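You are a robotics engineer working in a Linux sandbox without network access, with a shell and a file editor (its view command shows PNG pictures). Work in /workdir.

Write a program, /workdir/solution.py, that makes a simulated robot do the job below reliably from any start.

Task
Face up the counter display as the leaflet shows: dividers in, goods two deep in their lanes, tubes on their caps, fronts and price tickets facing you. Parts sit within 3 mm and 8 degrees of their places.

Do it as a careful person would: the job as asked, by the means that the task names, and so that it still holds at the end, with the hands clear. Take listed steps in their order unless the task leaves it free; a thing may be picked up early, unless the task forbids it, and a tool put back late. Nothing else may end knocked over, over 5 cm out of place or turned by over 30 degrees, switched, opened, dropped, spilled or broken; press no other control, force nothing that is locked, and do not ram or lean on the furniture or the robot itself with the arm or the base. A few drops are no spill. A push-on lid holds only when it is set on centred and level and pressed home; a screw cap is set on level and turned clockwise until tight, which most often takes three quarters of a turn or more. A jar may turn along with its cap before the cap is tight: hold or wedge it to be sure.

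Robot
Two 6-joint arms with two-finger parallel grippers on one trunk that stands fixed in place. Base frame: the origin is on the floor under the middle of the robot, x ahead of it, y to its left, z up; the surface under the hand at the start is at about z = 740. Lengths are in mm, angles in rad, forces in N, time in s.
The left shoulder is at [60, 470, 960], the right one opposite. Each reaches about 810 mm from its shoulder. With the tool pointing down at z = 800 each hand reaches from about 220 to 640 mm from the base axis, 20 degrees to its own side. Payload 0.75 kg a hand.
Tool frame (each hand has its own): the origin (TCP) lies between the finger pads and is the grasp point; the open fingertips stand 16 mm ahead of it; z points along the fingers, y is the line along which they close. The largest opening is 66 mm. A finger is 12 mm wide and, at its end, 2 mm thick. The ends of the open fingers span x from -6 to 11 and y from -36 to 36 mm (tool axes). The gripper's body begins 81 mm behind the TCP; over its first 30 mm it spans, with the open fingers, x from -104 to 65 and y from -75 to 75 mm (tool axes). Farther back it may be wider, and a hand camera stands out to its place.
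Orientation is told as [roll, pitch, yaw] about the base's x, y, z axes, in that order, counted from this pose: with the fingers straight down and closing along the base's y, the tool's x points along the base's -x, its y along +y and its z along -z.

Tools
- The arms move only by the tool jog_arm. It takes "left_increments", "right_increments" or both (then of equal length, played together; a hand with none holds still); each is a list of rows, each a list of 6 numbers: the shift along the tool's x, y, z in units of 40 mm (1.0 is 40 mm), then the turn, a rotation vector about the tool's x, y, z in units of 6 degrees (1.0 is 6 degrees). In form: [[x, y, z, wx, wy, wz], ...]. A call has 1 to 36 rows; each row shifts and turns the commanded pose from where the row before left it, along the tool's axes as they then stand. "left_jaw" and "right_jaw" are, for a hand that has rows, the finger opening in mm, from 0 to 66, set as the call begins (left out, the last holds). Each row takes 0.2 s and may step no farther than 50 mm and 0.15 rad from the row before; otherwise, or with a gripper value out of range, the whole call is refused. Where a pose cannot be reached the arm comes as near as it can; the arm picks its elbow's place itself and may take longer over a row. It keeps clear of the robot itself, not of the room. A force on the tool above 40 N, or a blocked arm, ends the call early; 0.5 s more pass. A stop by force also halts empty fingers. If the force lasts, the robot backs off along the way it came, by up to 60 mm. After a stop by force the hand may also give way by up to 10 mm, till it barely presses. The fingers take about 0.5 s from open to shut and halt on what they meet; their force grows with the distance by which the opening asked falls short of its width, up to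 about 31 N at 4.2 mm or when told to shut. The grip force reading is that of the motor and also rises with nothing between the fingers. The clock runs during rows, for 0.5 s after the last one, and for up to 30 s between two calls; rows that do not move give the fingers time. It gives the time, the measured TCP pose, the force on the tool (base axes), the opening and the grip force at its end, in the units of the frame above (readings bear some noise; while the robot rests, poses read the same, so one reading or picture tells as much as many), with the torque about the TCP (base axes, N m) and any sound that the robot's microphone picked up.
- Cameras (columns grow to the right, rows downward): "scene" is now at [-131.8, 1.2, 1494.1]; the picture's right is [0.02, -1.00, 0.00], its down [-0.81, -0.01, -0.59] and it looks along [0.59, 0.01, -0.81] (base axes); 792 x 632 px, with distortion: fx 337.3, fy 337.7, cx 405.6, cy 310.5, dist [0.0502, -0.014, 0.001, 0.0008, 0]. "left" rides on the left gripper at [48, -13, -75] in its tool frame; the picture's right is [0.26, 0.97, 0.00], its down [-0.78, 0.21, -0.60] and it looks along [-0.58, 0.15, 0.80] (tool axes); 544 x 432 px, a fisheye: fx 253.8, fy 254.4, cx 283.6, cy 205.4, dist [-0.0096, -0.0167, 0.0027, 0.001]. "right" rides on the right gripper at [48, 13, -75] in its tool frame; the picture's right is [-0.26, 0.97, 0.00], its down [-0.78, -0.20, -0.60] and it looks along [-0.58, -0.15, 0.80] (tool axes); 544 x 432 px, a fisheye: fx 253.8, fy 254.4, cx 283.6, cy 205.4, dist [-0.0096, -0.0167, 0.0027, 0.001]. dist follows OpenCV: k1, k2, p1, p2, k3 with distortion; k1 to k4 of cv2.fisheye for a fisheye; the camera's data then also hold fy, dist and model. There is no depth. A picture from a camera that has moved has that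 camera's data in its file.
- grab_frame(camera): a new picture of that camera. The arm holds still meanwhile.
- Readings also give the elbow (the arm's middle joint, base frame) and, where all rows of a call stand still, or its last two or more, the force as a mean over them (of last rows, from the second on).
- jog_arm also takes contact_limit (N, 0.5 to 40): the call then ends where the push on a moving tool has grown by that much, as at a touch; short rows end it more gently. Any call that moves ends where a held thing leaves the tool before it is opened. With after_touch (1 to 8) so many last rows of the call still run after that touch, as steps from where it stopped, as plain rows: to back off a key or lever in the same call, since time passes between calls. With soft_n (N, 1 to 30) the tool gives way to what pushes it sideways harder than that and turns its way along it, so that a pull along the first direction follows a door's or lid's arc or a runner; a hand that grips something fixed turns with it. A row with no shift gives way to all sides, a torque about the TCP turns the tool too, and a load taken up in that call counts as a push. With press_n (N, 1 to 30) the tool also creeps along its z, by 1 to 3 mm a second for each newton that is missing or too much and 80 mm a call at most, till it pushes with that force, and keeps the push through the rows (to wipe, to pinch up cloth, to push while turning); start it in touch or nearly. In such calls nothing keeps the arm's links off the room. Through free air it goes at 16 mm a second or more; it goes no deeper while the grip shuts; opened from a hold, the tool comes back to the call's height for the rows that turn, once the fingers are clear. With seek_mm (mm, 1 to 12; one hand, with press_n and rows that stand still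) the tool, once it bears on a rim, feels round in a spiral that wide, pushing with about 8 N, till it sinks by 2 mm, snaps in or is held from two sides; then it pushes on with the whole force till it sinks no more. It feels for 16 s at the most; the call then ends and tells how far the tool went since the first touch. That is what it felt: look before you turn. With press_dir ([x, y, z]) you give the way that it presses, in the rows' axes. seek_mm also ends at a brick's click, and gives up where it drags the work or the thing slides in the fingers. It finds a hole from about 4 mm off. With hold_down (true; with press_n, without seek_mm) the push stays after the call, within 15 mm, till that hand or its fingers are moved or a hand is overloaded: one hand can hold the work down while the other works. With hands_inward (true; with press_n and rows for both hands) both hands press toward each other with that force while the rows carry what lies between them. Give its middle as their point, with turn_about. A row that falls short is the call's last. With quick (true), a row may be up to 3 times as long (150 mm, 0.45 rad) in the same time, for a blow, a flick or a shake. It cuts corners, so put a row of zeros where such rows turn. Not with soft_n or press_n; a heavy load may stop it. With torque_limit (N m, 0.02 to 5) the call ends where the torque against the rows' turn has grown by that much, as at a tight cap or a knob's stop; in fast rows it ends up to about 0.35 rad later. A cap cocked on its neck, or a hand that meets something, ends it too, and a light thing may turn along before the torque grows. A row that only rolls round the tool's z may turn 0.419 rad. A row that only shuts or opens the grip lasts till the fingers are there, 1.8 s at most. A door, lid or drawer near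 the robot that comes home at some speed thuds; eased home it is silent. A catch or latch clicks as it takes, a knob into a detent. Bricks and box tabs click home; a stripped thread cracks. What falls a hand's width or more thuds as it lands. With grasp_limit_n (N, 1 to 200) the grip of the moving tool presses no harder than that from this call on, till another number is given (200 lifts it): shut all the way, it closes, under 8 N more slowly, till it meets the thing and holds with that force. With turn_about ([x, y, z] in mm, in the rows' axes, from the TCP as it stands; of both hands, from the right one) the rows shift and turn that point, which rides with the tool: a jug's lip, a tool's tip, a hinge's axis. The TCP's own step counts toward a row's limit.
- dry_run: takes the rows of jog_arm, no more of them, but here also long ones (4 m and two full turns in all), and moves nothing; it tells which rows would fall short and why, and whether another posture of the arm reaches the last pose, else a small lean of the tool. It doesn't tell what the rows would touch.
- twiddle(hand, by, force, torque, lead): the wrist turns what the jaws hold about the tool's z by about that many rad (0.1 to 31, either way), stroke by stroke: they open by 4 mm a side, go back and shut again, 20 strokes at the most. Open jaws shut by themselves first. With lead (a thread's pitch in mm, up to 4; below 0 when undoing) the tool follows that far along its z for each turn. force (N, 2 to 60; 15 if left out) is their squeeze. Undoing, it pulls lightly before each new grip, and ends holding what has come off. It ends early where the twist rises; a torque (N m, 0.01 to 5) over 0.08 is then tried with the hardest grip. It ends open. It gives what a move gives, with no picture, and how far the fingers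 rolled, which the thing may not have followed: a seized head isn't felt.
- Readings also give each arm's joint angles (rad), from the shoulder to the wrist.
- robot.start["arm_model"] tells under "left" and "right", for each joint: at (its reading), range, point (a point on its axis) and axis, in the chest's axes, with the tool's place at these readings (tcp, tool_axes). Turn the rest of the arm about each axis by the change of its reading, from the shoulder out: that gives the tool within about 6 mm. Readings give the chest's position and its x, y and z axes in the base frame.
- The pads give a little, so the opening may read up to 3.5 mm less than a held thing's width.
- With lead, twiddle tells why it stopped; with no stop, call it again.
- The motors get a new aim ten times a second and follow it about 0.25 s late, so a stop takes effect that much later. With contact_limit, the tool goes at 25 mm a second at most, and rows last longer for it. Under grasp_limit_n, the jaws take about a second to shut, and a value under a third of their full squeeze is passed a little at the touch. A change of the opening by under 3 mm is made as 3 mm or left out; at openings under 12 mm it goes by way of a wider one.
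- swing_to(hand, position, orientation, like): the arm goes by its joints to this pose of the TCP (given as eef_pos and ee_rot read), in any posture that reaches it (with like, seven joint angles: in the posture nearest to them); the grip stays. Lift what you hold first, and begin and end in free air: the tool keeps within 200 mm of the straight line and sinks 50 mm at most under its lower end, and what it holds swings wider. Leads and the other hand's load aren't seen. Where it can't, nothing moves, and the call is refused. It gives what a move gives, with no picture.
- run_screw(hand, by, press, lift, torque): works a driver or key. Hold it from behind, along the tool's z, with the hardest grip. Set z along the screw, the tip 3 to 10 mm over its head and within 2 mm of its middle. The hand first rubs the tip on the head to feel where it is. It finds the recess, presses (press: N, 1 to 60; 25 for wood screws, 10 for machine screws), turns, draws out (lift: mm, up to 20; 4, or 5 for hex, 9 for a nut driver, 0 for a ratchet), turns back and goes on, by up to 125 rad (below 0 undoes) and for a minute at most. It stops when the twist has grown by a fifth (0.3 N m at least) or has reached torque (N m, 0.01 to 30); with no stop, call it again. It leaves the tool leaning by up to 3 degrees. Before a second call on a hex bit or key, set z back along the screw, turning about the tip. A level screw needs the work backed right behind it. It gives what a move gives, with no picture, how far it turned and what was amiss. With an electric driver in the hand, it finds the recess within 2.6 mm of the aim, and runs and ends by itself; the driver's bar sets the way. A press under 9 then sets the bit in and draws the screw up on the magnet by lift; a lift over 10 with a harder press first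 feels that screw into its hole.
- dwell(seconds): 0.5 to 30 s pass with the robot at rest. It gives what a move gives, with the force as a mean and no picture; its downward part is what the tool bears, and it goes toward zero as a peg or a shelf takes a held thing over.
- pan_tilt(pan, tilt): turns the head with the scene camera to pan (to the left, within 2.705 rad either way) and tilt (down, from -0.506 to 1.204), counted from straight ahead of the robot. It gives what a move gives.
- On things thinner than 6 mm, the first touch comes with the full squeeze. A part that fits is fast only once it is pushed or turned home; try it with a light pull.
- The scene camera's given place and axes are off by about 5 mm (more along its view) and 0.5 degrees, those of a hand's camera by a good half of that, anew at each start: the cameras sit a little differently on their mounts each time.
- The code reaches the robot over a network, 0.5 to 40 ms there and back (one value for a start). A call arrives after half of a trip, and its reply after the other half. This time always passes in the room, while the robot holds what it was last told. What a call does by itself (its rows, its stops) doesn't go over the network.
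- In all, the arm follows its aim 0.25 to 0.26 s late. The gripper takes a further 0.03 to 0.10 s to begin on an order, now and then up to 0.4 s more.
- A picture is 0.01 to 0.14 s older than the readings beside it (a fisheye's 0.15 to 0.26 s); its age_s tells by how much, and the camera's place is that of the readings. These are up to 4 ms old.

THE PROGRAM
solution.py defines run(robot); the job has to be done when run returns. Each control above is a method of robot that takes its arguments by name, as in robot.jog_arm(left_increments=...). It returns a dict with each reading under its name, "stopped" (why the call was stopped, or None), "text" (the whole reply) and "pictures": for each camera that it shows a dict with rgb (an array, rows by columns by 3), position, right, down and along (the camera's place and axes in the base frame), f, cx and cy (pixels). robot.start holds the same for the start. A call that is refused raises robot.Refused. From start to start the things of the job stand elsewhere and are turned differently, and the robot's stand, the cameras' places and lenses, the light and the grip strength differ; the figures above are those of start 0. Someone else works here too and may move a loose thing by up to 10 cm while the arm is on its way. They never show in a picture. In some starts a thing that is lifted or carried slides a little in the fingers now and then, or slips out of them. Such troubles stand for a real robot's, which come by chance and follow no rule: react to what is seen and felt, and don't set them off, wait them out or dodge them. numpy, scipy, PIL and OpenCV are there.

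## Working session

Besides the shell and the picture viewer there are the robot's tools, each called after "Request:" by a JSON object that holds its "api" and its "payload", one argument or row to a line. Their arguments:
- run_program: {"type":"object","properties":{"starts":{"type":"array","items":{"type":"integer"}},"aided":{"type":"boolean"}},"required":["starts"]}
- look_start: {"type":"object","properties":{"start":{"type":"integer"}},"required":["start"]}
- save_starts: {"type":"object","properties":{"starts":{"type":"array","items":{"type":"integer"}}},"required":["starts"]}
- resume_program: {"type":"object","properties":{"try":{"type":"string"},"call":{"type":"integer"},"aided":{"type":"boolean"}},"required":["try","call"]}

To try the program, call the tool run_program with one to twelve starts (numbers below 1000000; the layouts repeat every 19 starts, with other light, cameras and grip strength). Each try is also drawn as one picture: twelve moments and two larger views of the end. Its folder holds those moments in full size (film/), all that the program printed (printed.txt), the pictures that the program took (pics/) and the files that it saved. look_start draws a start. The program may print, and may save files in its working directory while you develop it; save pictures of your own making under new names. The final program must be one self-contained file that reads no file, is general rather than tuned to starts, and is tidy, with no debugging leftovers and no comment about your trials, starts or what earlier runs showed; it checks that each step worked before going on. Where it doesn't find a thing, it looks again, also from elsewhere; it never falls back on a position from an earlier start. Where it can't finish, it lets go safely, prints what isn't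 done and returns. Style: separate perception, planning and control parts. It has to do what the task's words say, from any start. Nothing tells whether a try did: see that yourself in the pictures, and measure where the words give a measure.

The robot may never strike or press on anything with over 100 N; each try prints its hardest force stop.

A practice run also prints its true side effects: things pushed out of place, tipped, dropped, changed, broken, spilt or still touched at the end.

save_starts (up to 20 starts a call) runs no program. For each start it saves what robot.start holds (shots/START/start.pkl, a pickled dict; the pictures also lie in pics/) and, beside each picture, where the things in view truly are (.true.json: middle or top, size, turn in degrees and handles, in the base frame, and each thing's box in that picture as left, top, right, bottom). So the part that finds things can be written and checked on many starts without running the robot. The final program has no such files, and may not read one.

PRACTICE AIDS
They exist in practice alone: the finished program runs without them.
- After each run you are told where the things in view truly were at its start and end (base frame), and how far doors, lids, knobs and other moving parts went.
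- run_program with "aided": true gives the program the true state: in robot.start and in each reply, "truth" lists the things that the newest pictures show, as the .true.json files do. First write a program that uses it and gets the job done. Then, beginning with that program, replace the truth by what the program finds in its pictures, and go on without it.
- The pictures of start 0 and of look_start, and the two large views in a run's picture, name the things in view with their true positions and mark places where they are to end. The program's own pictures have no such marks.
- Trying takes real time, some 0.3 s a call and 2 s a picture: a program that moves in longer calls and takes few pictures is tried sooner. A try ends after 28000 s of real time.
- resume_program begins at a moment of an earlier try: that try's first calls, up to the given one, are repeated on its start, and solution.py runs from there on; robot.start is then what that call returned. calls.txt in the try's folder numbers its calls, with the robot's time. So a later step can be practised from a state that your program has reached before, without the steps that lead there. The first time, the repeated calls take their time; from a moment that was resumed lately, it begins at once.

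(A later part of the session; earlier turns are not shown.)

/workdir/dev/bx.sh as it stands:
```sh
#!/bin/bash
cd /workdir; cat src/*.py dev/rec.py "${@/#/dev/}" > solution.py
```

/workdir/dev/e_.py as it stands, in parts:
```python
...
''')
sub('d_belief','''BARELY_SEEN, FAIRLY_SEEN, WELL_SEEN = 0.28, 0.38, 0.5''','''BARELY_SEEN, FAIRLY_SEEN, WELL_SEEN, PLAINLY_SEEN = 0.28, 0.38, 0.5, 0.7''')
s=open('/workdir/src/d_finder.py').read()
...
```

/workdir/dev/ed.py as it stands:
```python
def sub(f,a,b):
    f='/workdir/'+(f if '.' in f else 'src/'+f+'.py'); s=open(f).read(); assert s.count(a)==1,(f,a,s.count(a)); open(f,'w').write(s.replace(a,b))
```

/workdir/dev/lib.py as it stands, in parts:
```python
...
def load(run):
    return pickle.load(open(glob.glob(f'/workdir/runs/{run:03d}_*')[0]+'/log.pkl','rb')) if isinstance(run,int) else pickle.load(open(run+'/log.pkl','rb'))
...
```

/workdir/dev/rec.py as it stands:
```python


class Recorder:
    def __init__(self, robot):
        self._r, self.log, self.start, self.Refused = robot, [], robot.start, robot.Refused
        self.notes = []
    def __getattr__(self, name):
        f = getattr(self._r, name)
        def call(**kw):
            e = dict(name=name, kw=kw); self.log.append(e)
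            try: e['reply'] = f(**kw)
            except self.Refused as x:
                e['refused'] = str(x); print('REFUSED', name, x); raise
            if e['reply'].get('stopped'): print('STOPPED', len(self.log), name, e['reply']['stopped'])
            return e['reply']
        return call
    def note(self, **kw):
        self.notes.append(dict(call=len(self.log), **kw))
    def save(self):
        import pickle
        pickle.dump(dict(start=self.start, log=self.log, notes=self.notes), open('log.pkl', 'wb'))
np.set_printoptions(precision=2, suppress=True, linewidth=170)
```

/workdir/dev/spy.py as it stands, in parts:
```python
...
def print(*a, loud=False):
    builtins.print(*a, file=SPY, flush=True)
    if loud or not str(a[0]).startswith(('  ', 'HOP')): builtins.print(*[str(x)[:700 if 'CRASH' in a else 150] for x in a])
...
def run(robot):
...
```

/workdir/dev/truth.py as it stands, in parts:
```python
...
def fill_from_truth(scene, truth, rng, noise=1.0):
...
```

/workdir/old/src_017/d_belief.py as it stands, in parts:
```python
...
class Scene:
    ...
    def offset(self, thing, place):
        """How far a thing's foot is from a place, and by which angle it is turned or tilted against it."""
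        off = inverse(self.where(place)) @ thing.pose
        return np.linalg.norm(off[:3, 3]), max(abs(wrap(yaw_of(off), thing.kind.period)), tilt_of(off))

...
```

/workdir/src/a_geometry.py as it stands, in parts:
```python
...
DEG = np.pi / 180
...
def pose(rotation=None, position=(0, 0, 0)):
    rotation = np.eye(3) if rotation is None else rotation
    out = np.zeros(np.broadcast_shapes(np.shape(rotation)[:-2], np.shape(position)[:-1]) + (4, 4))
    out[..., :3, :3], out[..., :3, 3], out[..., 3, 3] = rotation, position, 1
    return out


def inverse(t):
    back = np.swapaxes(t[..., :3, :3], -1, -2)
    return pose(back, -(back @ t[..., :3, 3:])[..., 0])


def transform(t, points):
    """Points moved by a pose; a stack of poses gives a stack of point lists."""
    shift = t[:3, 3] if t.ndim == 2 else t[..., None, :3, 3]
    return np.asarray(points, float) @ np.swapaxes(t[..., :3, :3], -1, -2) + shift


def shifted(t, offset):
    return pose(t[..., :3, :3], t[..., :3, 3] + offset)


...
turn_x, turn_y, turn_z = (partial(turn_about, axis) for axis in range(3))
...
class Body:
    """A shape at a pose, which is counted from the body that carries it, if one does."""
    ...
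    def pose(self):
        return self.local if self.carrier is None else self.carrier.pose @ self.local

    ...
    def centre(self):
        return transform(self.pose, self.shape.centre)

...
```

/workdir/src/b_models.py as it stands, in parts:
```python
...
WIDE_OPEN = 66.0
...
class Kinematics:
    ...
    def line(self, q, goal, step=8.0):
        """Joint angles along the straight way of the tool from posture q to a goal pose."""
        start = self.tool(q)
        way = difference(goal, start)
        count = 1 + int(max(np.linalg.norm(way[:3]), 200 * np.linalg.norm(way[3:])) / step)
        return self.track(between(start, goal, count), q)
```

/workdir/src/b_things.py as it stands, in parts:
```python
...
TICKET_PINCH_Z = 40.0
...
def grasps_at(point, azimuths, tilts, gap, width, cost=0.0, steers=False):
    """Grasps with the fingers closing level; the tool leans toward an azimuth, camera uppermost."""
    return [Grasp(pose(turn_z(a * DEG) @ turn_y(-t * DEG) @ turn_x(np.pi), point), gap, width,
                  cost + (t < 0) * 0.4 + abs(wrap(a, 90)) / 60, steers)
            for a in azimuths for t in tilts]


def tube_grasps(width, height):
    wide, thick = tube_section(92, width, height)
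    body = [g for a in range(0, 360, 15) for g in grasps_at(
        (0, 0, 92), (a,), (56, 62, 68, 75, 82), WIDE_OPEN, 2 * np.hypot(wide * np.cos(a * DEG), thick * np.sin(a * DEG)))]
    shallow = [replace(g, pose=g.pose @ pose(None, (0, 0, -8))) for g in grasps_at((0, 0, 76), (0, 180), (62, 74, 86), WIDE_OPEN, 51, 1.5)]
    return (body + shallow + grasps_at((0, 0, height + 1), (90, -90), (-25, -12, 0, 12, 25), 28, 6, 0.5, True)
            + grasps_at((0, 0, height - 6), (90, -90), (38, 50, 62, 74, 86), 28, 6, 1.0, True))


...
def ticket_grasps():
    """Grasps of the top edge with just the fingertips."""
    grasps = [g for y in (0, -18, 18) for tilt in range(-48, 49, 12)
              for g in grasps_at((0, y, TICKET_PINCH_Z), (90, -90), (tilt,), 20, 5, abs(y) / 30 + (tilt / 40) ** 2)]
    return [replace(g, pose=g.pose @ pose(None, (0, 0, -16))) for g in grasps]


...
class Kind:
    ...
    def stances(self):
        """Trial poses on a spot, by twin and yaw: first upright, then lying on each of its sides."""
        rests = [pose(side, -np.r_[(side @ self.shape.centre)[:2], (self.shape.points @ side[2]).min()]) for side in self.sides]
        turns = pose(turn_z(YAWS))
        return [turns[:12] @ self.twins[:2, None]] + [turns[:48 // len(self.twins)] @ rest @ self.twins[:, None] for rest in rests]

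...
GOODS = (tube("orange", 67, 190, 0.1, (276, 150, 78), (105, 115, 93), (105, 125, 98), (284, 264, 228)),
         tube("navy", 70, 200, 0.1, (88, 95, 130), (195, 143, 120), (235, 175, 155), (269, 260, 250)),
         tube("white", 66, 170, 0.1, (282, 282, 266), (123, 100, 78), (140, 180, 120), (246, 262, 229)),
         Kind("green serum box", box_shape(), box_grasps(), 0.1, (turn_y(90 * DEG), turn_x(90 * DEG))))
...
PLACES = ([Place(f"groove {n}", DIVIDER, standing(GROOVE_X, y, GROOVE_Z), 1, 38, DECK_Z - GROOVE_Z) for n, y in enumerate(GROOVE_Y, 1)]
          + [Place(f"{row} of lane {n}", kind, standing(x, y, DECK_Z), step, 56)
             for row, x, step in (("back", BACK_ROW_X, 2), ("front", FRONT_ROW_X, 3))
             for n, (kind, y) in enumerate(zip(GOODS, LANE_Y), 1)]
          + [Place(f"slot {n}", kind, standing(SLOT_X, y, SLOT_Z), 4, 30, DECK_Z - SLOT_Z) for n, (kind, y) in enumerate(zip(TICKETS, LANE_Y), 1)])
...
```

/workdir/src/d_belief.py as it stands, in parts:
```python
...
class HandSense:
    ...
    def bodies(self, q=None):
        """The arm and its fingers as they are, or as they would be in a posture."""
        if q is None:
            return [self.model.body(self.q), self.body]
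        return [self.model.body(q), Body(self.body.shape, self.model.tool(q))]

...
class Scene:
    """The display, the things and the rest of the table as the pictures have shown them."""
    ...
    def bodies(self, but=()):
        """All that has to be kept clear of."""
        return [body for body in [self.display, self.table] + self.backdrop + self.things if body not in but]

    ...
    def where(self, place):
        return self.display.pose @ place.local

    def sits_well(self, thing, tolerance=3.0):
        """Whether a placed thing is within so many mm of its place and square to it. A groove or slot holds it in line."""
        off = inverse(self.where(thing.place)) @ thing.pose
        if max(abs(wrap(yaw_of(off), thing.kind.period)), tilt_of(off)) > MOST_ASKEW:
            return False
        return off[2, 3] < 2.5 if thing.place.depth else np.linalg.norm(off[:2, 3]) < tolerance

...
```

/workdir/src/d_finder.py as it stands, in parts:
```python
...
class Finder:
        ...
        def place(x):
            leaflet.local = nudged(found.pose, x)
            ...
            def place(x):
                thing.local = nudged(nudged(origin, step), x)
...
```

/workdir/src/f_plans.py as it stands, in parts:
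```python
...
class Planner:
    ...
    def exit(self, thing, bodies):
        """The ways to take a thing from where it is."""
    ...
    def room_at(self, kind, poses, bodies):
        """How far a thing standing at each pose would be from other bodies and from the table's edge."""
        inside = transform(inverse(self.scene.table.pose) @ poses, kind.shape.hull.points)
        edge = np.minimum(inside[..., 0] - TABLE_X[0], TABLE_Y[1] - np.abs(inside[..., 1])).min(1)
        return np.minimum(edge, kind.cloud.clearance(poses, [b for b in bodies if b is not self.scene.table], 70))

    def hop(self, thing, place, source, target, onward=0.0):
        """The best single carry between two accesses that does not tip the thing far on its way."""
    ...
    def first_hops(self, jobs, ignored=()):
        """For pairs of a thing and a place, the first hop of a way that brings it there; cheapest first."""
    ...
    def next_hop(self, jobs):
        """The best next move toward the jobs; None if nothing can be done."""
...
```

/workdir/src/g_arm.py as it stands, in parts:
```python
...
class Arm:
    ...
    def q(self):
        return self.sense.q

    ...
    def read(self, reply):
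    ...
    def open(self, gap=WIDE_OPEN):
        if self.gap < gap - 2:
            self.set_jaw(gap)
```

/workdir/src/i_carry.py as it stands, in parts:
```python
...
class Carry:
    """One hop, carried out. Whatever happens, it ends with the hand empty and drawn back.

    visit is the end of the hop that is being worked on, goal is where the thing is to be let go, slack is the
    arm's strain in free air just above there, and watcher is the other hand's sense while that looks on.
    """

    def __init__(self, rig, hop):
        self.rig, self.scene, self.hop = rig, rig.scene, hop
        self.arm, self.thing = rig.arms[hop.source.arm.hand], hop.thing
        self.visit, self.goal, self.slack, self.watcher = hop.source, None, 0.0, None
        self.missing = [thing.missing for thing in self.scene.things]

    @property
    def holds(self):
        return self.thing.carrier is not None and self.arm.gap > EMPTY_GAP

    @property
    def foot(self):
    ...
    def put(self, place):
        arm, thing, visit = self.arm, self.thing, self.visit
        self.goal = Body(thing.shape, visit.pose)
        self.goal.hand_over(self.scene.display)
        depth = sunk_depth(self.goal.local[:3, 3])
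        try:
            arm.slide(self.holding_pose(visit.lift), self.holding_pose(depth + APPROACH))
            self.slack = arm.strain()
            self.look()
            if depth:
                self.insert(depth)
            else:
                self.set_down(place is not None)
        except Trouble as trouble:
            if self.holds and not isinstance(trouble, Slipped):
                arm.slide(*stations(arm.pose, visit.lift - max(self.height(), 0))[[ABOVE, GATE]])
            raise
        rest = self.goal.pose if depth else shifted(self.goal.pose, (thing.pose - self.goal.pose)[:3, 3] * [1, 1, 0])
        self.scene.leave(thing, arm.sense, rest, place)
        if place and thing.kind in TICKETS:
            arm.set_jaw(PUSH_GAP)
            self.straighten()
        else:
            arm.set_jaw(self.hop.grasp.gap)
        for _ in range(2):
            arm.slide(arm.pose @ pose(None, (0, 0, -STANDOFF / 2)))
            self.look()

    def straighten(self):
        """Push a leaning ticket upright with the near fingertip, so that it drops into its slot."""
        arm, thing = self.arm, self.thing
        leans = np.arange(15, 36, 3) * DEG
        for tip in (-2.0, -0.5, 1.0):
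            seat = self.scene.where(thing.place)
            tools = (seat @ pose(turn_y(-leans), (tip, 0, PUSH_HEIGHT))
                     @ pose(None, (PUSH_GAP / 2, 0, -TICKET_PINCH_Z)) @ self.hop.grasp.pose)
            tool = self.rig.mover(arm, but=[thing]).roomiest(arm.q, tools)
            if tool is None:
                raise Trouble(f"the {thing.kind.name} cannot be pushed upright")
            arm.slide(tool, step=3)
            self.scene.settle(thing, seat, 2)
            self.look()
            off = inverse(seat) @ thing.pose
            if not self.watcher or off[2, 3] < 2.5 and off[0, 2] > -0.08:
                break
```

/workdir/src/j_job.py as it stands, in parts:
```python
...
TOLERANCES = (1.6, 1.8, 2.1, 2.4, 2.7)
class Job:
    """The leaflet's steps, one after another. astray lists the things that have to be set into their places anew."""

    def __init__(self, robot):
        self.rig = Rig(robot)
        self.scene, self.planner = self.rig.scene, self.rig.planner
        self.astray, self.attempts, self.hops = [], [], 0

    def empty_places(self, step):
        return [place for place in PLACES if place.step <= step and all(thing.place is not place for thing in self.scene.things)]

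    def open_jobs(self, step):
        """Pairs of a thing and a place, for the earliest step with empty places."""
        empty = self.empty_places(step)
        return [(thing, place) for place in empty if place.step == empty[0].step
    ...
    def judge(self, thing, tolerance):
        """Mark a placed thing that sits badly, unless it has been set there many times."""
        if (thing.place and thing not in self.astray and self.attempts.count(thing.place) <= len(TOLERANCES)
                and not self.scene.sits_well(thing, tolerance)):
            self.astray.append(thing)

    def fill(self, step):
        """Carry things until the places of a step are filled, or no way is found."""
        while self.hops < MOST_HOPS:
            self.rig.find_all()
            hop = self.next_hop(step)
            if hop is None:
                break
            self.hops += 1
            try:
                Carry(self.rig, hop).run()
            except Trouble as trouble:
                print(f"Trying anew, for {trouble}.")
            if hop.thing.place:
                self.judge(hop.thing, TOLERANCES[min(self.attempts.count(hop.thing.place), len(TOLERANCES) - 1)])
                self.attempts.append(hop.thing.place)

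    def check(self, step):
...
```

```bash
cd /workdir/dev && cat ed.py tickets.py && cat > e12.py <<'EOF'
from ed import sub
sub('b_things','''    shallow = [replace(g, pose=g.pose @ pose(None, (0, 0, -8))) for g in grasps_at((0, 0, 76), (0, 180), (62, 74, 86), WIDE_OPEN, 51, 1.5)]
    return (body + shallow + grasps_at((0, 0, height + 1), (90, -90), (-25, -12, 0, 12, 25), 28, 6, 0.5, True)
            + grasps_at((0, 0, height - 6), (90, -90), (38, 50, 62, 74, 86), 28, 6, 1.0, True))''',
'''    return (body + drawn_back(8, grasps_at((0, 0, 76), (0, 180), (62, 74, 86), WIDE_OPEN, 51, 1.5))
            + grasps_at((0, 0, height + 1), (90, -90), (-25, -12, 0, 12, 25), 28, 6, 0.5, True)
            + drawn_back(7, grasps_at((0, 0, height - 9.5), (90, -90), (38, 50, 62, 74, 86), 28, 6, 1.3, True)))''')
sub('b_things','''def tube_grasps(''','''def drawn_back(distance, grasps):
    """The same grasps, so much nearer to the fingertips."""
    return [replace(g, pose=g.pose @ pose(None, (0, 0, -distance))) for g in grasps]


def tube_grasps(''')
sub('b_things','''    grasps = [g for y in (0, -18, 18) for tilt in range(-48, 49, 12)
              for g in grasps_at((0, y, TICKET_PINCH_Z), (90, -90), (tilt,), 20, 5, abs(y) / 30 + (tilt / 40) ** 2)]
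    return [replace(g, pose=g.pose @ pose(None, (0, 0, -16))) for g in grasps]''','''    return drawn_back(16, [g for y in (0, -18, 18) for tilt in range(-48, 49, 12)
                           for g in grasps_at((0, y, TICKET_PINCH_Z), (90, -90), (tilt,), 20, 5, abs(y) / 30 + (tilt / 40) ** 2)])''')
sub('d_belief','''    def sits_well(self, thing, tolerance=3.0):
        """Whether a placed thing is within so many mm of its place and square to it. A groove or slot holds it in line."""
        off = inverse(self.where(thing.place)) @ thing.pose
''','''    def offset(self, thing):
        """The pose of a placed thing, counted from its place."""
        return inverse(self.where(thing.place)) @ thing.pose

    def sits_well(self, thing, tolerance=3.0):
        """Whether a placed thing is within so many mm of its place and square to it. A groove or slot holds it in line."""
        off = self.offset(thing)
''')
sub('i_carry','''    arm's strain in free air just above there, and watcher is the other hand's sense while that looks on.
    """

    def __init__(self, rig, hop):
        self.rig, self.scene, self.hop = rig, rig.scene, hop
''','''    arm's strain in free air just above there, and watcher is the other hand's sense while that looks on.
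    drift is how far goods are expected to end from where they are aimed at their place.
    """

    def __init__(self, rig, hop, drift):
        self.rig, self.scene, self.hop, self.drift = rig, rig.scene, hop, drift
''')
sub('i_carry','''        self.goal = Body(thing.shape, visit.pose)
''','''        self.goal = Body(thing.shape, visit.pose @ pose(None, -self.drift * bool(place)))
''')
sub('i_carry','''            off = inverse(seat) @ thing.pose
''','''            off = self.scene.offset(thing)
''')
sub('j_job','''    """The leaflet's steps, one after another. astray lists the things that have to be set into their places anew."""
''','''    """The leaflet's steps, one after another.

    astray lists the things that have to be set into their places anew. drifts tells for each time that a place
    was filled how far goods ended from where they were aimed.
    """
''')
sub('j_job','''        self.astray, self.attempts, self.hops = [], [], 0
''','''        self.astray, self.drifts, self.hops = [], defaultdict(list), 0
''')
sub('j_job','''self.attempts.count(thing.place) <= len(TOLERANCES)''','''len(self.drifts[thing.place]) <= len(TOLERANCES)''')
sub('j_job','''            self.hops += 1
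            try:
                Carry(self.rig, hop).run()
            except Trouble as trouble:
                print(f"Trying anew, for {trouble}.")
            if hop.thing.place:
                self.judge(hop.thing, TOLERANCES[min(self.attempts.count(hop.thing.place), len(TOLERANCES) - 1)])
                self.attempts.append(hop.thing.place)
''','''            self.carry_out(hop)
''')
sub('j_job','''    def fill(self, step):''','''    def carry_out(self, hop):
        """Make a hop, allowing for how goods drifted at its place before, and judge how the thing sits."""
        thing, drifts = hop.thing, self.drifts[hop.place]
        drift = sum(drifts, np.zeros(3)) / (len(drifts) + 0.7)
        self.hops += 1
        try:
            Carry(self.rig, hop, drift).run()
        except Trouble as trouble:
            print(f"Trying anew, for {trouble}.")
        if thing.place:
            self.judge(thing, TOLERANCES[min(len(drifts), len(TOLERANCES) - 1)])
            drifts.append(np.clip(self.scene.offset(thing)[:3, 3] + drift, -3, 3) * [1, 1, 0] * (thing.kind in GOODS))

    def fill(self, step):''')
EOF
python e12.py; sed -n 1,30p ../src/a_geometry.py
```

```text
def sub(f,a,b):
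    f='/workdir/'+(f if '.' in f else 'src/'+f+'.py'); s=open(f).read(); assert s.count(a)==1,(f,a,s.count(a)); open(f,'w').write(s.replace(a,b))
STEPS = [4]
Job.empty_places = lambda j, step: [p for p in PLACES if p.step == 4 and all(t.place is not p for t in j.scene.things)]
_bodies = Scene.bodies
def _virtual(sc):
    if not hasattr(sc, 'ghosts'): sc.ghosts = [Body(p.kind.shape, p.local, sc.display) for p in PLACES if p.step == 3]
    return sc.ghosts
Scene.bodies = lambda sc, but=(): _bodies(sc, but) + _virtual(sc)
Scene.present = lambda sc, but=(): _bodies(sc, [*but] + [t for t in sc.things if t.missing])
_outlook = Planner.outlook
Planner.outlook = lambda p, filled, waiting: _outlook(p, filled | {q for q in PLACES if q.step == 3}, waiting)
MOST_CALLS = 450
"""Face up the counter display: dividers, back row, front row, price tickets.

Parts of this file: geometry, models, perception, planning, control, the job.
Lengths are in mm, angles in rad; poses are 4 x 4 matrices in the base frame.
"""
import itertools
from contextlib import suppress
from dataclasses import dataclass, replace
from functools import cached_property, lru_cache, partial

import cv2
import numpy as np
from scipy.sparse.csgraph import dijkstra
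from scipy.spatial import ConvexHull
from scipy.spatial.transform import Rotation

# ======================================================================
# Geometry
# ======================================================================

DEG = np.pi / 180
UP = np.array([0.0, 0.0, 1.0])
TCP = np.zeros(3)
TOOL_DOWN = np.diag([-1.0, 1.0, -1.0])


def pose(rotation=None, position=(0, 0, 0)):
    rotation = np.eye(3) if rotation is None else rotation
    out = np.zeros(np.broadcast_shapes(np.shape(rotation)[:-2], np.shape(position)[:-1]) + (4, 4))
    out[..., :3, :3], out[..., :3, 3], out[..., 3, 3] = rotation, position, 1
```

```bash
cd /workdir && cat src/c_watch.py src/e_paths.py; cat dev/fake.py
```

```text
# ======================================================================
# Perception: searching a picture by colour
# ======================================================================

SURPRISE, MOTLEY = 9.0, 3.5


def tints(colours):
    """Brightness and a hue vector, such that shade changes mostly the first."""
    opponent = (colours @ OPPONENT.T).astype(np.float32)
    return np.concatenate([np.log(opponent[..., :1] + 30), opponent[..., 1:] / (opponent[..., :1] + 50)], -1)


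def mismatch(seen, expected):
    """How unlike two tints are, in squared tolerances; a hue may be much paler or deeper than expected."""
    strength = np.hypot(expected[..., 1], expected[..., 2]) + 1e-6
    off = seen - expected
    along = (off[..., 1] * expected[..., 1] + off[..., 2] * expected[..., 2]) / strength
    across = (off[..., 1] * expected[..., 2] - off[..., 2] * expected[..., 1]) / strength
    return (off[..., 0] / 0.2) ** 2 + (along / (0.025 + 0.3 * strength)) ** 2 + (across / (0.022 + 0.08 * strength)) ** 2


def most_surprise(shape):
    return MOTLEY if shape.motley else SURPRISE


@dataclass
class Sighting:
    """The best pose of a shape for each way of turning it, and how much of the picture each would explain."""
    poses: np.ndarray
    gains: np.ndarray
    quality: float
    share: float

    @property
    def pose(self):
        return self.poses.reshape(-1, 4, 4)[np.argmax(self.gains)]


class Search:
    """A picture read against the bodies that are known, to find what else it shows."""

    def __init__(self, view):
        self.view, self.layers = view, {}
        self.grid = view.grid(2) - 0.5
        self.depth = self.surprise = None

    @cached_property
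    def seen(self):
        return tints(self.view.rgb * self.view.gain)

    @cached_property
    def rays(self):
        return self.view.rays(self.grid.reshape(-1, 2))

    @cached_property
    def inside(self):
        return self.view.shows(self.view.grid(1), 2)

    def layer(self, body):
        key = body, body.pose.tobytes()
        if key not in self.layers:
            eye, rotation = self.view.pose[:3, 3], body.pose[:3, :3]
            depth, paint, normal = body.shape.cast((eye - body.pose[:3, 3]) @ rotation, self.rays @ rotation)
            hit = np.flatnonzero(np.isfinite(depth))
            self.layers[key] = hit, depth[hit], lit(paint[hit], normal[hit] @ rotation[2])
        return self.layers[key]

    def against(self, bodies):
        """Note how far away these bodies are at each pixel, and how badly they explain its colour."""
        count = len(self.rays)
        depth, colour, most = np.full(count, 1e4), np.tile(WALL_COLOUR, (count, 1)), np.full(count, MOTLEY)
        for body in bodies:
            hit, far, paint = self.layer(body)
            nearer = far < depth[hit]
            hit = hit[nearer]
            depth[hit], colour[hit], most[hit] = far[nearer], paint[nearer], most_surprise(body.shape)

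        def image(values, method):
            small = values.reshape(*self.grid.shape[:2], -1).astype(np.float32)
            return cv2.resize(small, self.inside.shape[::-1], interpolation=method)
        self.depth = image(depth, cv2.INTER_NEAREST) * self.inside
        self.surprise = np.minimum(mismatch(self.seen, tints(image(colour, cv2.INTER_LINEAR))), image(most, cv2.INTER_NEAREST))
        return self

    def lookup(self, points):
        """The pixels of points, and whether they are in plain view."""
        column, row = np.moveaxis(np.clip(np.rint(self.view.pixels(points)), 0, np.array(self.inside.shape[::-1]) - 1).astype(int), -1, 0)
        return (row, column), self.depth[row, column] > np.linalg.norm(points - self.view.pose[:3, 3], axis=-1) - 12

    def score(self, shape, poses, count):
        """For each pose: how much better the picture is explained with the shape there, and its area in view, and in all."""
        points, normals, paint, area = shape.swatches
        points, normals = transform(poses, points[:count]), normals[:count] @ np.swapaxes(poses[..., :3, :3], -1, -2)
        weight = np.maximum(np.sum(normals * unit(self.view.pose[:3, 3] - points), -1), 0) * area / points.shape[-2]
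        at, shown = self.lookup(points)
        gain = self.surprise[at] - np.minimum(mismatch(self.seen[at], tints(lit(paint[:count], normals[..., 2]))), most_surprise(shape))
        return np.sum(weight * shown * gain, -1), np.sum(weight * shown, -1), np.sum(weight, -1)

    def locate(self, shape, spots, ways, step):
        """Where a shape fits best, given spots on a grid of that step and the ways in which it may rest on a spot."""
        turned = ways.reshape(-1, 4, 4)
        for trials, count, keep in ((turned[::min(1 + len(turned) // 12, 3)], 80, 25), (turned, 200, 1)):
            gains = np.array([self.score(shape, shifted(trial, spots), count)[0] for trial in trials])
            spots = spots[np.argsort(-gains.max(0))[:keep]] if keep > 1 else spots[gains.argmax(1)]
        poses = shifted(turned, spots)
        for size in (0.6 * step, 0.3 * step, 0.15 * step):
            poses = shifted(poses[:, None], corners((-size, 0, size), (-size, 0, size), (0,)))
            poses = poses[np.arange(len(poses)), self.score(shape, poses, 700)[0].argmax(1)]
        gains, shown, whole = self.score(shape, poses, 2500)
        best = np.argmax(gains)
        return Sighting(poses.reshape(ways.shape), gains.reshape(ways.shape[:-2]), gains[best] / max(shown[best], 1), shown[best] / whole[best])


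# ======================================================================
# Planning: paths
# ======================================================================

@dataclass
class Mover:
    """An arm, its finger gap and what it holds, among obstacles."""
    arm: Kinematics
    bodies: list
    gap: float = WIDE_OPEN
    load: Cloud = None
    in_hand: np.ndarray = None

    def clearance(self, q, limit=30.0):
        """The least room that arm, hand and load have in each of a stack of postures, up to a limit."""
        elbow, wrist, tool, _ = self.arm.links(np.atleast_2d(q))
        shoulder = self.arm.shoulder
        balls = np.stack([shoulder + (elbow - shoulder) * t for t in (0.4, 0.6, 0.8, 1)]
                         + [elbow + (wrist - elbow) * t for t in (0.15, 0.3, 0.45, 0.6, 0.75, 0.88, 1)]
                         + [wrist + 40 * tool[:, :3, 2]], 1)
        least = np.full(len(tool), float(limit))
        for body in self.bodies:
            hull = body.shape.hull
            local = transform(inverse(body.pose), balls)
            at, ball = np.nonzero(np.linalg.norm(local - hull.centre, axis=-1) < hull.radius + ARM_RADII + limit)
            if len(at):
                np.minimum.at(least, at, hull.distance(local[at, ball]) - ARM_RADII[ball])
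        parts = [(hand_cloud(self.arm.hand, round(self.gap)), tool)]
        if self.load is not None:
            parts.append((self.load, tool @ self.in_hand))
        for cloud, poses in parts:
            least = np.minimum(least, cloud.clearance(poses, self.bodies + [ROBOT_BASE], limit))
            apart = np.linalg.norm(transform(poses, cloud.centres)[:, :, None] - balls[:, None, :6], axis=-1)
            least = np.minimum(least, (apart - cloud.radii[:, None] - ARM_RADII[:6]).min((1, 2)) + 15)
        return least

    def tilt(self, q):
        return tilt_of(self.arm.tool(q) @ self.in_hand) if self.load is not None else np.zeros(len(q))

    def passable(self, a, b, room, tilt):
        """Whether the straight way between two postures keeps so much room; less will do near its ends."""
        count = 3 + int(np.abs(b - a) @ [35, 35, 25, 12, 18, 9])
        part = np.linspace(0, 1, count)
        way = a + part[:, None] * (b - a)
        if self.tilt(way).max() > tilt:
            return False
        ends = self.clearance(way[[0, -1]], room) - 2
        needed = np.minimum(room - 2, np.minimum(ends[0] + 40 * part, ends[1] + 40 * (1 - part)))
        return all(np.all(self.clearance(way[k::4], room) >= needed[k::4]) for k in (2, 0, 1, 3) if k < count)

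    def roomiest(self, q, tools):
        """Of some tool poses, the one to which a short straight line leads with good room; None if there is none."""
        options = []
        for tool in tools:
            line = self.arm.line(q, tool)
            if line is not None:
                room = self.clearance(line)
                options.append((min(room.min(), 9) + room.mean() / 4 - 3 * np.abs(line[-1] - q).max(), tool))
        return max(options, key=lambda option: option[0], default=(0, None))[1]

    def waypoints(self, a, b, count, rng):
        """Random postures above the table with the tool turned much as at either end."""
        ends = self.arm.tool(np.array([a, b]))
        mix = rng.random((count, 1))
        places = ends[0, :3, 3] * mix + ends[1, :3, 3] * (1 - mix) + rng.normal(0, 1, (count, 3)) * [90, 90, 0]
        places[:, 2] = rng.uniform(ends[:, 2, 3].min(), 1220, count)
        scale = rng.choice([0.2, 0.8, 2.0], count)
        turns = turn_z(rng.normal(0, scale)) @ turn_y(rng.normal(0, 0.15, count)) @ turn_x(rng.normal(0, 0.15, count))
        q = self.arm.solve(pose(turns @ ends[rng.integers(2, size=count), :3, :3], places)).reshape(-1, 6)
        raised = np.array([a, b])[rng.integers(2, size=count // 5)]
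        raised[:, 1:3] += rng.normal((-0.3, 0.1), 0.2, (len(raised), 2))
        q = np.vstack([q, raised])
        return q[self.arm.slack(q) > 0.03]

    def route(self, a, b, rng):
        """Postures to pass on the way from a to b, ending with b; None if none is found."""
        level = self.tilt(np.array([a, b])).max()
        for count, room, tilt in ((0, 28, 0.4), (100, 28, 0.4), (250, 22, 0.7), (400, 14, 1.2)):
            nodes = np.array([a, b])
            if count:
                more = self.waypoints(a, b, count, rng)
                nodes = np.vstack([nodes, more[(self.clearance(more, room) >= room) & (self.tilt(more) < level + tilt)]])
            cost = np.linalg.norm((nodes[:, None] - nodes) * JOINT_WEIGHT, axis=-1)
            cost, passed = cost + 0.15 * cost ** 2 + 0.3, set()
            for _ in range(1 + count // 2):
                total, before = dijkstra(cost, indices=0, return_predecessors=True)
                if np.isinf(total[1]):
                    break
                chain = [1]
                while chain[0]:
                    chain.insert(0, before[chain[0]])
                for i, j in zip(chain, chain[1:]):
                    if (i, j) not in passed and not self.passable(nodes[i], nodes[j], room, level + tilt):
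                        cost[i, j] = cost[j, i] = np.inf
                        break
                    passed.add((i, j))
                else:
                    return nodes[chain[1:]]
        return None
import sys; exec(open('/workdir/dev/lib.py').read()); os.chdir('/tmp')
exec(open('/workdir/dev/rec.py').read()); exec(open('/workdir/dev/spy.py').read())
SAG_PER_TORQUE*=0; SAG_PER_LOAD*=0; PLAY*=0; PLAY_PER_TORQUE*=0
class Fake:
    class Refused(Exception): pass
    def __init__(s, st, risk):
        s.start=pickle.load(open(f'/workdir/shots/{st}/start.pkl','rb')); tr={}; s.risk=risk; s.rng=np.random.default_rng(st)
        for c in ('scene','left','right'):
            for t in json.load(open(f'/workdir/shots/{st}/pics/000_{c}.true.json'))['things']: tr[(t['name'],*t['centre'])]=t
        s.truth=list(tr.values()); s.K={h:Kinematics(h) for h in SIDES}
        s.q={h:np.delete(np.array(s.start[h+'_joint angles']),2) for h in SIDES}; s.t=0; s.gap={h:66. for h in SIDES}; s.carry=None
    def reply(s,stop=None):
        r={'stopped':stop,'t':s.t,'text':''}
        for h in s.q:
            q=s.q[h]; T=s.K[h].tool(q); c=s.carry
            if c and c.arm.hand==h and c.thing.carrier and c.goal is not None and s.gap[h]==0:
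                if s.key is not c.goal: s.key=c.goal; s.local=c.thing.local
                foot=(T@s.local)[:3,3]; d=c.goal.pose[2,3]-foot[2]
                if d>0 and np.linalg.norm(foot[:2]-c.goal.pose[:2,3])<30: T=shifted(T,d*UP); o=s.K[h].solve(T); q=o[np.argmin(np.abs(o-q).max(1))]
            r[h+'_eef_pos']=T[:3,3]; r[h+'_ee_rot']=Rotation.from_matrix(T[:3,:3]@TOOL_DOWN).as_euler('xyz'); r[h+'_joint angles']=np.insert(q,2,0); r[h+'_finger_gap']=s.gap[h] or s.width; r[h+'_grasp_force']=0
        return r
    key=None
    def swing_to(s,hand,position,orientation,like): s.q[hand]=np.delete(np.array(like),2); s.t+=1.5; return s.reply()
    def jog_arm(s,**kw):
        stop=None
        for h in s.q:
            if kw.get(h+'_jaw')==0: s.width=s.carry.hop.grasp.width*(s.rng.random()>s.risk*3)
            s.gap[h]=kw.get(h+'_jaw',s.gap[h])
            for row in kw.get(h+'_increments',[]):
                row=np.array(row); T=s.K[h].tool(s.q[h])@pose(turn(row[3:]*6*DEG),row[:3]*40); o=s.K[h].solve(T); s.q[h]=o[np.argmin(np.abs(o-s.q[h]).max(1))]; s.t+=.2
            if h+'_increments' in kw and s.rng.random()<s.risk and s.carry:
                stop='fake stop'
                if s.gap[h]==0 and s.rng.random()<.3 and s.carry.goal is None: s.width=0; stop='left the tool'
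        s.t+=.5
        return s.reply(stop)
def survey(rig):
    fill_from_truth(rig.scene,F.truth,rig.rng); rig.park(); rig.head=HeadSense(View(F.start['pictures']['scene']),rig.scene.belief)
def look(rig,sense,**k):
    for t in rig.scene.things: t.confirmed=True; t.facing=np.array([1e4,0])
    return {t:1 for t in rig.scene.things}
Rig.survey,Rig.look=survey,look; HandSense.find_mount=lambda s,p,r:setattr(s,'mount',inverse(r)@View(p).pose)
_ci=Carry.__init__
def ci(c,*a): _ci(c,*a); F.carry=c
Carry.__init__=ci; Recorder.save=lambda s:None
F=Fake(int(sys.argv[1]),float(sys.argv[2]) if len(sys.argv)>2 else 0); SPY=open('/tmp/spy%s.txt'%sys.argv[1],'w'); run(F)
```

```bash
cd /workdir/dev && cat > e12.py <<'EOF'
from ed import sub
sub('a_geometry','''import itertools
''','''import itertools
from collections import defaultdict
''')
sub('j_job','''        thing, drifts = hop.thing, self.drifts[hop.place]
        drift = sum(drifts, np.zeros(3)) / (len(drifts) + 0.7)
''','''        thing, drift = hop.thing, sum(self.drifts[hop.place], np.zeros(3)) / (len(self.drifts[hop.place]) + 0.7)
''')
sub('j_job','''        if thing.place:
            self.judge(''','''        if thing.place:
            drifts = self.drifts[thing.place]
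            self.judge(''')
EOF
python e12.py; cat truth.py; cat > t5.py <<'EOF'
import sys; exec(open('/workdir/dev/lib.py').read())
def scene_of(st):
    tr={}
    for c in ('scene','left','right'):
        for t in json.load(open(f'/workdir/shots/{st}/pics/000_{c}.true.json'))['things']: tr[(t['name'],*t['centre'])]=t
    sc=Scene(); rng=np.random.default_rng(st); fill_from_truth(sc,list(tr.values()),rng); return sc,rng
if __name__=='__main__':
  for st in map(int,sys.argv[2:]):
    sc,rng=scene_of(st); pl=Planner(sc,rng); res=[]
    for k in range(int(sys.argv[1])):
        th=[t for t in sc.things if t.kind in GOODS][k%8]; old=th.local
        while True:
            ways=th.kind.stances[1+rng.integers(len(th.kind.sides))].reshape(-1,4,4)
            p=shifted(turn4:=pose(turn_z(rng.uniform(0,.3)))@ways[rng.integers(len(ways))],transform(sc.display.pose,(rng.uniform(-90,250),rng.uniform(-450,450),0)))
            if abs(p[1,3])<520 and pl.room_at(th.kind,p[None],sc.bodies(but=[th]))[0]>2: break
        th.local=p; t0=time.time(); place=[q for q in PLACES if q.kind is th.kind][0]
        ex=pl.exit(th,sc.bodies(but=[th])); h=pl.first_hops([(th,place)]); h2=h[0] if h else pl.next_hop([(th,place)])
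        res.append((bool(h),bool(h2)))
        print(st,th.kind.name[:6],np.round(th.centre[:2]),'dir %4.0f'%(np.arctan2(p[1,2],p[0,2])/DEG),'room %.0f'%pl.room_at(th.kind,p[None],sc.bodies(but=[th]))[0],'exit %.1f n %d'%(ex.least,np.isfinite(ex.costs).sum()),h2 and ('own' if h2.thing is th else 'clear',h2.place is not None,round(h2.cost,1),np.round(h2.grasp.pose[:3,3])),'%.0fs'%(time.time()-t0))
        th.local=old
    print(np.mean(res,0))
EOF
timeout 500 python t5.py 16 2 & timeout 500 python t5.py 16 7 > /tmp/o7; wait; cat /tmp/o7
```

```text
KINDS = {k.name: k for k in (DIVIDER,) + GOODS + TICKETS}
def true_pose(t):
    return standing(*t['centre'][:2], t['foot_top_z'][0] if 'foot_top_z' in t else t['centre'][2] - t['size'][2] / 2, (t['yaw'] + 90) * DEG)
def fill_from_truth(scene, truth, rng, noise=1.0):
    b = [t for t in truth if t['name'] == 'blue price ticket'][0]['centre']
    scene.display.local = standing(b[0], 50 * round((b[1] - 42.5) / 50), 740); scene.belief.reset(scene.display, 2 * RESTING * [1, 1, 1, 1, 1, .1])
    scene.backdrop = scene.backdrop[:1]; scene.things = []
    for t in truth:
        if t['name'] == 'leaflet':
            scene.backdrop.append(Body(LEAFLET, true_pose(t)))
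        elif t['name'] in KINDS:
            k = KINDS[t['name']]; scene.things.append(Thing(k.shape, pose(), kind=k, confirmed=True, facing=np.array([1e4,0]))); scene.settle(scene.things[-1], nudged(true_pose(t), rng.normal(size=6) * RESTING * noise), 2.5)
```

```bash
cd /workdir/dev && export OMP_NUM_THREADS=1 OPENBLAS_NUM_THREADS=1; timeout 100 python -u t5.py 8 2
```

```text
2 orange [563. 114.] dir   -4 room 23 exit inf n 0 None 2s
2 orange [ 597. -560.] dir -140 room 70 exit 1.8 n 5 ('own', False, np.float64(10.9), array([ 7., -0., 80.])) 4s
2 navy t [348. 216.] dir  137 room 21 exit inf n 0 None 16s
2 navy t [537. 252.] dir   82 room 23 exit 1.6 n 5 ('own', False, np.float64(10.7), array([ 7., -0., 80.])) 12s
2 white  [327. 243.] dir  155 room 6 exit 2.3 n 1 None 62s
2 white  [ 543. -482.] dir   -4 room 19 exit inf n 0 None 2s
```

```bash
cd /workdir && export OMP_NUM_THREADS=1 OPENBLAS_NUM_THREADS=1; (timeout 500 python dev/fake.py 7 | tail -3) & (timeout 500 python dev/fake.py 10 0.004 | tail -12); wait; dev/bx.sh spy.py
```

```text
STOPPED 388 jog_arm fake stop
Trying anew, for the right arm was stopped: fake stop.
The display is faced up.
END calls 482 hops 23 t 1459 real 60 cpu 59
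Trying anew, for the right arm finds no free way.
The display is faced up.
END calls 617 hops 29 t 1854 real 158 cpu 157
```

Request:
{"api": "run_program", "payload": {
  "starts": [26,27,28,29,30],
  "aided": true
}}

```text
start 26: the program ran to its end; ended at 346 s after 146 calls; force stops 0; side effects: none; picture: runs/021_start26/film.png
truly, at the start (base frame, mm): lane divider middle [407.0, -48.0, 767.0], turned -170.0 degrees; lane divider middle [305.0, -153.0, 767.0], turned -1.0 degrees; lane divider middle [308.0, -427.0, 767.0], turned 4.0 degrees; orange tube middle [420.0, 177.0, 835.0], turned -123.0 degrees; orange tube middle [667.0, -560.0, 835.0], turned 36.0 degrees; orange price ticket middle [358.0, -428.0, 770.0], turned -90.0 degrees; navy tube middle [618.0, -336.0, 840.0], turned 8.0 degrees; navy tube middle [574.0, 149.0, 840.0], turned -134.0 degrees; blue price ticket middle [358.0, -258.0, 770.0], turned -90.0 degrees; white tube middle [316.0, -34.0, 825.0], turned 61.0 degrees; white tube middle [447.0, -568.0, 825.0], turned -34.0 degrees; white price ticket middle [358.0, -173.0, 770.0], turned -90.0 degrees; green serum box middle [669.0, -418.0, 807.0], turned 80.0 degrees; green serum box middle [604.0, -5.0, 807.0], turned -122.0 degrees; green price ticket middle [358.0, -343.0, 770.0], turned -90.0 degrees; leaflet middle [842.0, -336.0, 873.0], turned -90.0 degrees
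truly, at the end (base frame, mm): lane divider middle [407.0, -48.0, 767.0], turned -170.0 degrees; lane divider middle [525.0, -220.0, 787.0], turned 90.0 degrees; lane divider middle [525.0, -300.0, 787.0], turned 90.0 degrees; orange tube middle [420.0, 177.0, 835.0], turned -123.0 degrees; orange tube middle [667.0, -560.0, 835.0], turned 36.0 degrees; orange price ticket middle [358.0, -428.0, 770.0], turned -90.0 degrees; navy tube middle [618.0, -336.0, 840.0], turned 8.0 degrees; navy tube middle [574.0, 149.0, 840.0], turned -134.0 degrees; blue price ticket middle [358.0, -258.0, 770.0], turned -90.0 degrees; white tube middle [316.0, -34.0, 825.0], turned 61.0 degrees; white tube middle [447.0, -568.0, 825.0], turned -34.0 degrees; white price ticket middle [358.0, -173.0, 770.0], turned -90.0 degrees; green serum box middle [669.0, -418.0, 807.0], turned 80.0 degrees; green serum box middle [604.0, -5.0, 807.0], turned -122.0 degrees; green price ticket middle [358.0, -343.0, 770.0], turned -90.0 degrees
Not done: groove 3 has no lane divider; back of lane 1 has no orange tube; back of lane 2 has no navy tube; back of lane 3 has no white tube; back of 
END calls 146 hops 2 t 346 real 383 cpu 68

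start 27: the program ran to its end; ended at 2132 s after 953 calls; force stops 0; side effects: none; picture: runs/021_start27/film.png
truly, at the start (base frame, mm): lane divider middle [491.0, 211.0, 767.0], turned -21.0 degrees; lane divider middle [355.0, -346.0, 767.0], turned -169.0 degrees; lane divider middle [455.0, -134.0, 767.0], turned -174.0 degrees; orange tube middle [406.0, 313.0, 835.0], turned -131.0 degrees; orange tube middle [503.0, -378.0, 835.0], turned -86.0 degrees; orange price ticket middle [408.0, -178.0, 770.0], turned -90.0 degrees; navy tube middle [677.0, -203.0, 840.0], turned 24.0 degrees; navy tube middle [674.0, 74.0, 840.0], turned 151.0 degrees; blue price ticket middle [408.0, -8.0, 770.0], turned -90.0 degrees; white tube middle [672.0, 183.0, 825.0], turned -115.0 degrees; white tube middle [664.0, -316.0, 825.0], turned -5.0 degrees; white price ticket middle [408.0, 77.0, 770.0], turned -90.0 degrees; green serum box middle [417.0, -475.0, 807.0], turned -4.0 degrees; green serum box middle [573.0, 290.0, 807.0], turned 152.0 degrees; green price ticket middle [408.0, -93.0, 770.0], turned -90.0 degrees
truly, at the end (base frame, mm): lane divider middle [575.0, 30.0, 787.0], turned -90.0 degrees; lane divider middle [575.0, -130.0, 787.0], turned -90.0 degrees; lane divider middle [576.0, -49.0, 787.0], turned 90.0 degrees; orange tube middle [603.0, 70.0, 865.0], turned -89.0 degrees; orange tube middle [543.0, 70.0, 865.0], turned -91.0 degrees; orange price ticket middle [490.0, 71.0, 784.0], turned -90.0 degrees; navy tube middle [545.0, -10.0, 870.0], turned -90.0 degrees; navy tube middle [601.0, -9.0, 870.0], turned -90.0 degrees; blue price ticket middle [490.0, -10.0, 784.0], turned -90.0 degrees; white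 tube middle [544.0, -89.0, 855.0], turned -90.0 degrees; white tube middle [600.0, -90.0, 855.0], turned -93.0 degrees; white price ticket middle [490.0, -90.0, 784.0], turned -90.0 degrees; green serum box middle [600.0, -169.0, 837.0], turned -90.0 degrees; green serum box middle [545.0, -170.0, 837.0], turned -90.0 degrees; green price ticket middle [490.0, -169.0, 784.0], turned -90.0 degrees
The display is faced up.
END calls 953 hops 23 t 2132 real 2196 cpu 430

start 28: the program ran to its end; ended at 2165 s after 959 calls; force stops 2, the hardest at 40 N; side effects: none; picture: runs/021_start28/film.png
truly, at the start (base frame, mm): lane divider middle [400.0, -101.0, 767.0], turned 165.0 degrees; lane divider middle [314.0, -121.0, 767.0], turned 158.0 degrees; lane divider middle [393.0, -337.0, 767.0], turned 118.0 degrees; orange tube middle [313.0, 355.0, 835.0], turned -140.0 degrees; orange tube middle [294.0, -305.0, 835.0], turned -82.0 degrees; orange price ticket middle [358.0, -228.0, 770.0], turned -90.0 degrees; navy tube middle [664.0, -250.0, 840.0], turned 16.0 degrees; navy tube middle [434.0, 315.0, 840.0], turned -137.0 degrees; blue price ticket middle [358.0, -58.0, 770.0], turned -90.0 degrees; white tube middle [533.0, 172.0, 825.0], turned 21.0 degrees; white tube middle [562.0, -376.0, 825.0], turned -27.0 degrees; white price ticket middle [358.0, 27.0, 770.0], turned -90.0 degrees; green serum box middle [409.0, -471.0, 807.0], turned -173.0 degrees; green serum box middle [294.0, 153.0, 807.0], turned -47.0 degrees; green price ticket middle [358.0, -143.0, 770.0], turned -90.0 degrees
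truly, at the end (base frame, mm): lane divider middle [526.0, -19.0, 787.0], turned 90.0 degrees; lane divider middle [526.0, -99.0, 787.0], turned -90.0 degrees; lane divider middle [525.0, -180.0, 787.0], turned -90.0 degrees; orange tube middle [551.0, 20.0, 865.0], turned -86.0 degrees; orange tube middle [494.0, 18.0, 865.0], turned -90.0 degrees; orange price ticket middle [440.0, 19.0, 784.0], turned -90.0 degrees; navy tube middle [551.0, -60.0, 870.0], turned -90.0 degrees; navy tube middle [494.0, -60.0, 870.0], turned -88.0 degrees; blue price ticket middle [440.0, -61.0, 784.0], turned -90.0 degrees; white tube middle [494.0, -139.0, 855.0], turned -90.0 degrees; white tube middle [549.0, -139.0, 855.0], turned -88.0 degrees; white price ticket middle [440.0, -140.0, 784.0], turned -90.0 degrees; green serum box middle [550.0, -220.0, 837.0], turned -90.0 degrees; green serum box middle [495.0, -219.0, 837.0], turned -90.0 degrees; green price ticket middle [440.0, -220.0, 784.0], turned -90.0 degrees
STOPPED 569 jog_arm stopped in row 3 (right hand): the force on the tool passed its limit at 40 N (the readings are from after the stop); the commanded pose is now the me
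Trying anew, for the right arm was stopped: stopped in row 3 (right hand): the force on the tool passed its limit at 40 N (the readings are from after
STOPPED 693 jog_arm stopped in row 3 (left hand): the force on the tool passed its limit at 40 N (the readings are from after the stop); the commanded pose is now the mea
Trying anew, for the left arm was stopped: stopped in row 3 (left hand): the force on the tool passed its limit at 40 N (the readings are from after t
The display is faced up.
END calls 959 hops 22 t 2165 real 2221 cpu 418

start 29: the program ran to its end; ended at 2168 s after 966 calls; force stops 0; side effects: none; picture: runs/021_start29/film.png
truly, at the start (base frame, mm): lane divider middle [333.0, -71.0, 767.0], turned -4.0 degrees; lane divider middle [299.0, -265.0, 767.0], turned -176.0 degrees; lane divider middle [355.0, -198.0, 767.0], turned 7.0 degrees; orange tube middle [708.0, 257.0, 835.0], turned -3.0 degrees; orange tube middle [395.0, -431.0, 835.0], turned 32.0 degrees; orange price ticket middle [408.0, -178.0, 770.0], turned -90.0 degrees; navy tube middle [384.0, -334.0, 840.0], turned -90.0 degrees; navy tube middle [442.0, 453.0, 840.0], turned 108.0 degrees; blue price ticket middle [408.0, -8.0, 770.0], turned -90.0 degrees; white tube middle [454.0, 221.0, 825.0], turned -114.0 degrees; white tube middle [537.0, -360.0, 825.0], turned 50.0 degrees; white price ticket middle [408.0, 77.0, 770.0], turned -90.0 degrees; green serum box middle [654.0, -399.0, 807.0], turned 45.0 degrees; green serum box middle [548.0, 393.0, 807.0], turned -105.0 degrees; green price ticket middle [408.0, -93.0, 770.0], turned -90.0 degrees
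truly, at the end (base frame, mm): lane divider middle [576.0, 29.0, 787.0], turned 90.0 degrees; lane divider middle [575.0, -49.0, 787.0], turned -90.0 degrees; lane divider middle [575.0, -130.0, 787.0], turned 90.0 degrees; orange tube middle [543.0, 71.0, 865.0], turned -91.0 degrees; orange tube middle [601.0, 69.0, 865.0], turned -90.0 degrees; orange price ticket middle [490.0, 70.0, 784.0], turned -90.0 degrees; navy tube middle [544.0, -9.0, 870.0], turned -90.0 degrees; navy tube middle [601.0, -9.0, 870.0], turned -89.0 degrees; blue price ticket middle [490.0, -11.0, 784.0], turned -90.0 degrees; white tube middle [543.0, -88.0, 855.0], turned -89.0 degrees; white tube middle [600.0, -90.0, 855.0], turned -90.0 degrees; white price ticket middle [490.0, -90.0, 784.0], turned -90.0 degrees; green serum box middle [601.0, -170.0, 837.0], turned -90.0 degrees; green serum box middle [544.0, -172.0, 837.0], turned -90.0 degrees; green price ticket middle [490.0, -169.0, 784.0], turned -90.0 degrees
The display is faced up.
END calls 966 hops 25 t 2168 real 2222 cpu 422

start 30: the program ran to its end; ended at 2451 s after 1074 calls; force stops 0; side effects: none; picture: runs/021_start30/film.png
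truly, at the start (base frame, mm): lane divider middle [355.0, 55.0, 767.0], turned 10.0 degrees; lane divider middle [344.0, -104.0, 767.0], turned -27.0 degrees; lane divider middle [412.0, -278.0, 767.0], turned -69.0 degrees; orange tube middle [545.0, 149.0, 835.0], turned 155.0 degrees; orange tube middle [617.0, -394.0, 835.0], turned 126.0 degrees; orange price ticket middle [408.0, -178.0, 770.0], turned -90.0 degrees; navy tube middle [611.0, -300.0, 840.0], turned -163.0 degrees; navy tube middle [610.0, 342.0, 840.0], turned 115.0 degrees; blue price ticket middle [408.0, -8.0, 770.0], turned -90.0 degrees; white tube middle [628.0, 242.0, 825.0], turned 11.0 degrees; white tube middle [392.0, -356.0, 825.0], turned -87.0 degrees; white price ticket middle [408.0, 77.0, 770.0], turned -90.0 degrees; green serum box middle [525.0, -450.0, 807.0], turned 69.0 degrees; green serum box middle [445.0, 375.0, 807.0], turned 51.0 degrees; green price ticket middle [408.0, -93.0, 770.0], turned -90.0 degrees
truly, at the end (base frame, mm): lane divider middle [576.0, 29.0, 787.0], turned 90.0 degrees; lane divider middle [575.0, -130.0, 787.0], turned 90.0 degrees; lane divider middle [576.0, -50.0, 787.0], turned 90.0 degrees; orange tube middle [602.0, 70.0, 865.0], turned -90.0 degrees; orange tube middle [544.0, 70.0, 865.0], turned -89.0 degrees; orange price ticket middle [490.0, 71.0, 784.0], turned -90.0 degrees; navy tube middle [544.0, -10.0, 870.0], turned -90.0 degrees; navy tube middle [601.0, -10.0, 870.0], turned -89.0 degrees; blue price ticket middle [490.0, -10.0, 784.0], turned -90.0 degrees; white tube middle [545.0, -91.0, 855.0], turned -88.0 degrees; white tube middle [600.0, -90.0, 855.0], turned -90.0 degrees; white price ticket middle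 [490.0, -91.0, 784.0], turned -90.0 degrees; green serum box middle [601.0, -169.0, 837.0], turned -89.0 degrees; green serum box middle [544.0, -169.0, 837.0], turned -90.0 degrees; green price ticket middle [490.0, -169.0, 784.0], turned -90.0 degrees
Trying anew, for the right arm finds no free way.
Trying anew, for the right arm finds no free way.
The display is faced up.
END calls 1074 hops 30 t 2451 real 2503 cpu 479
```

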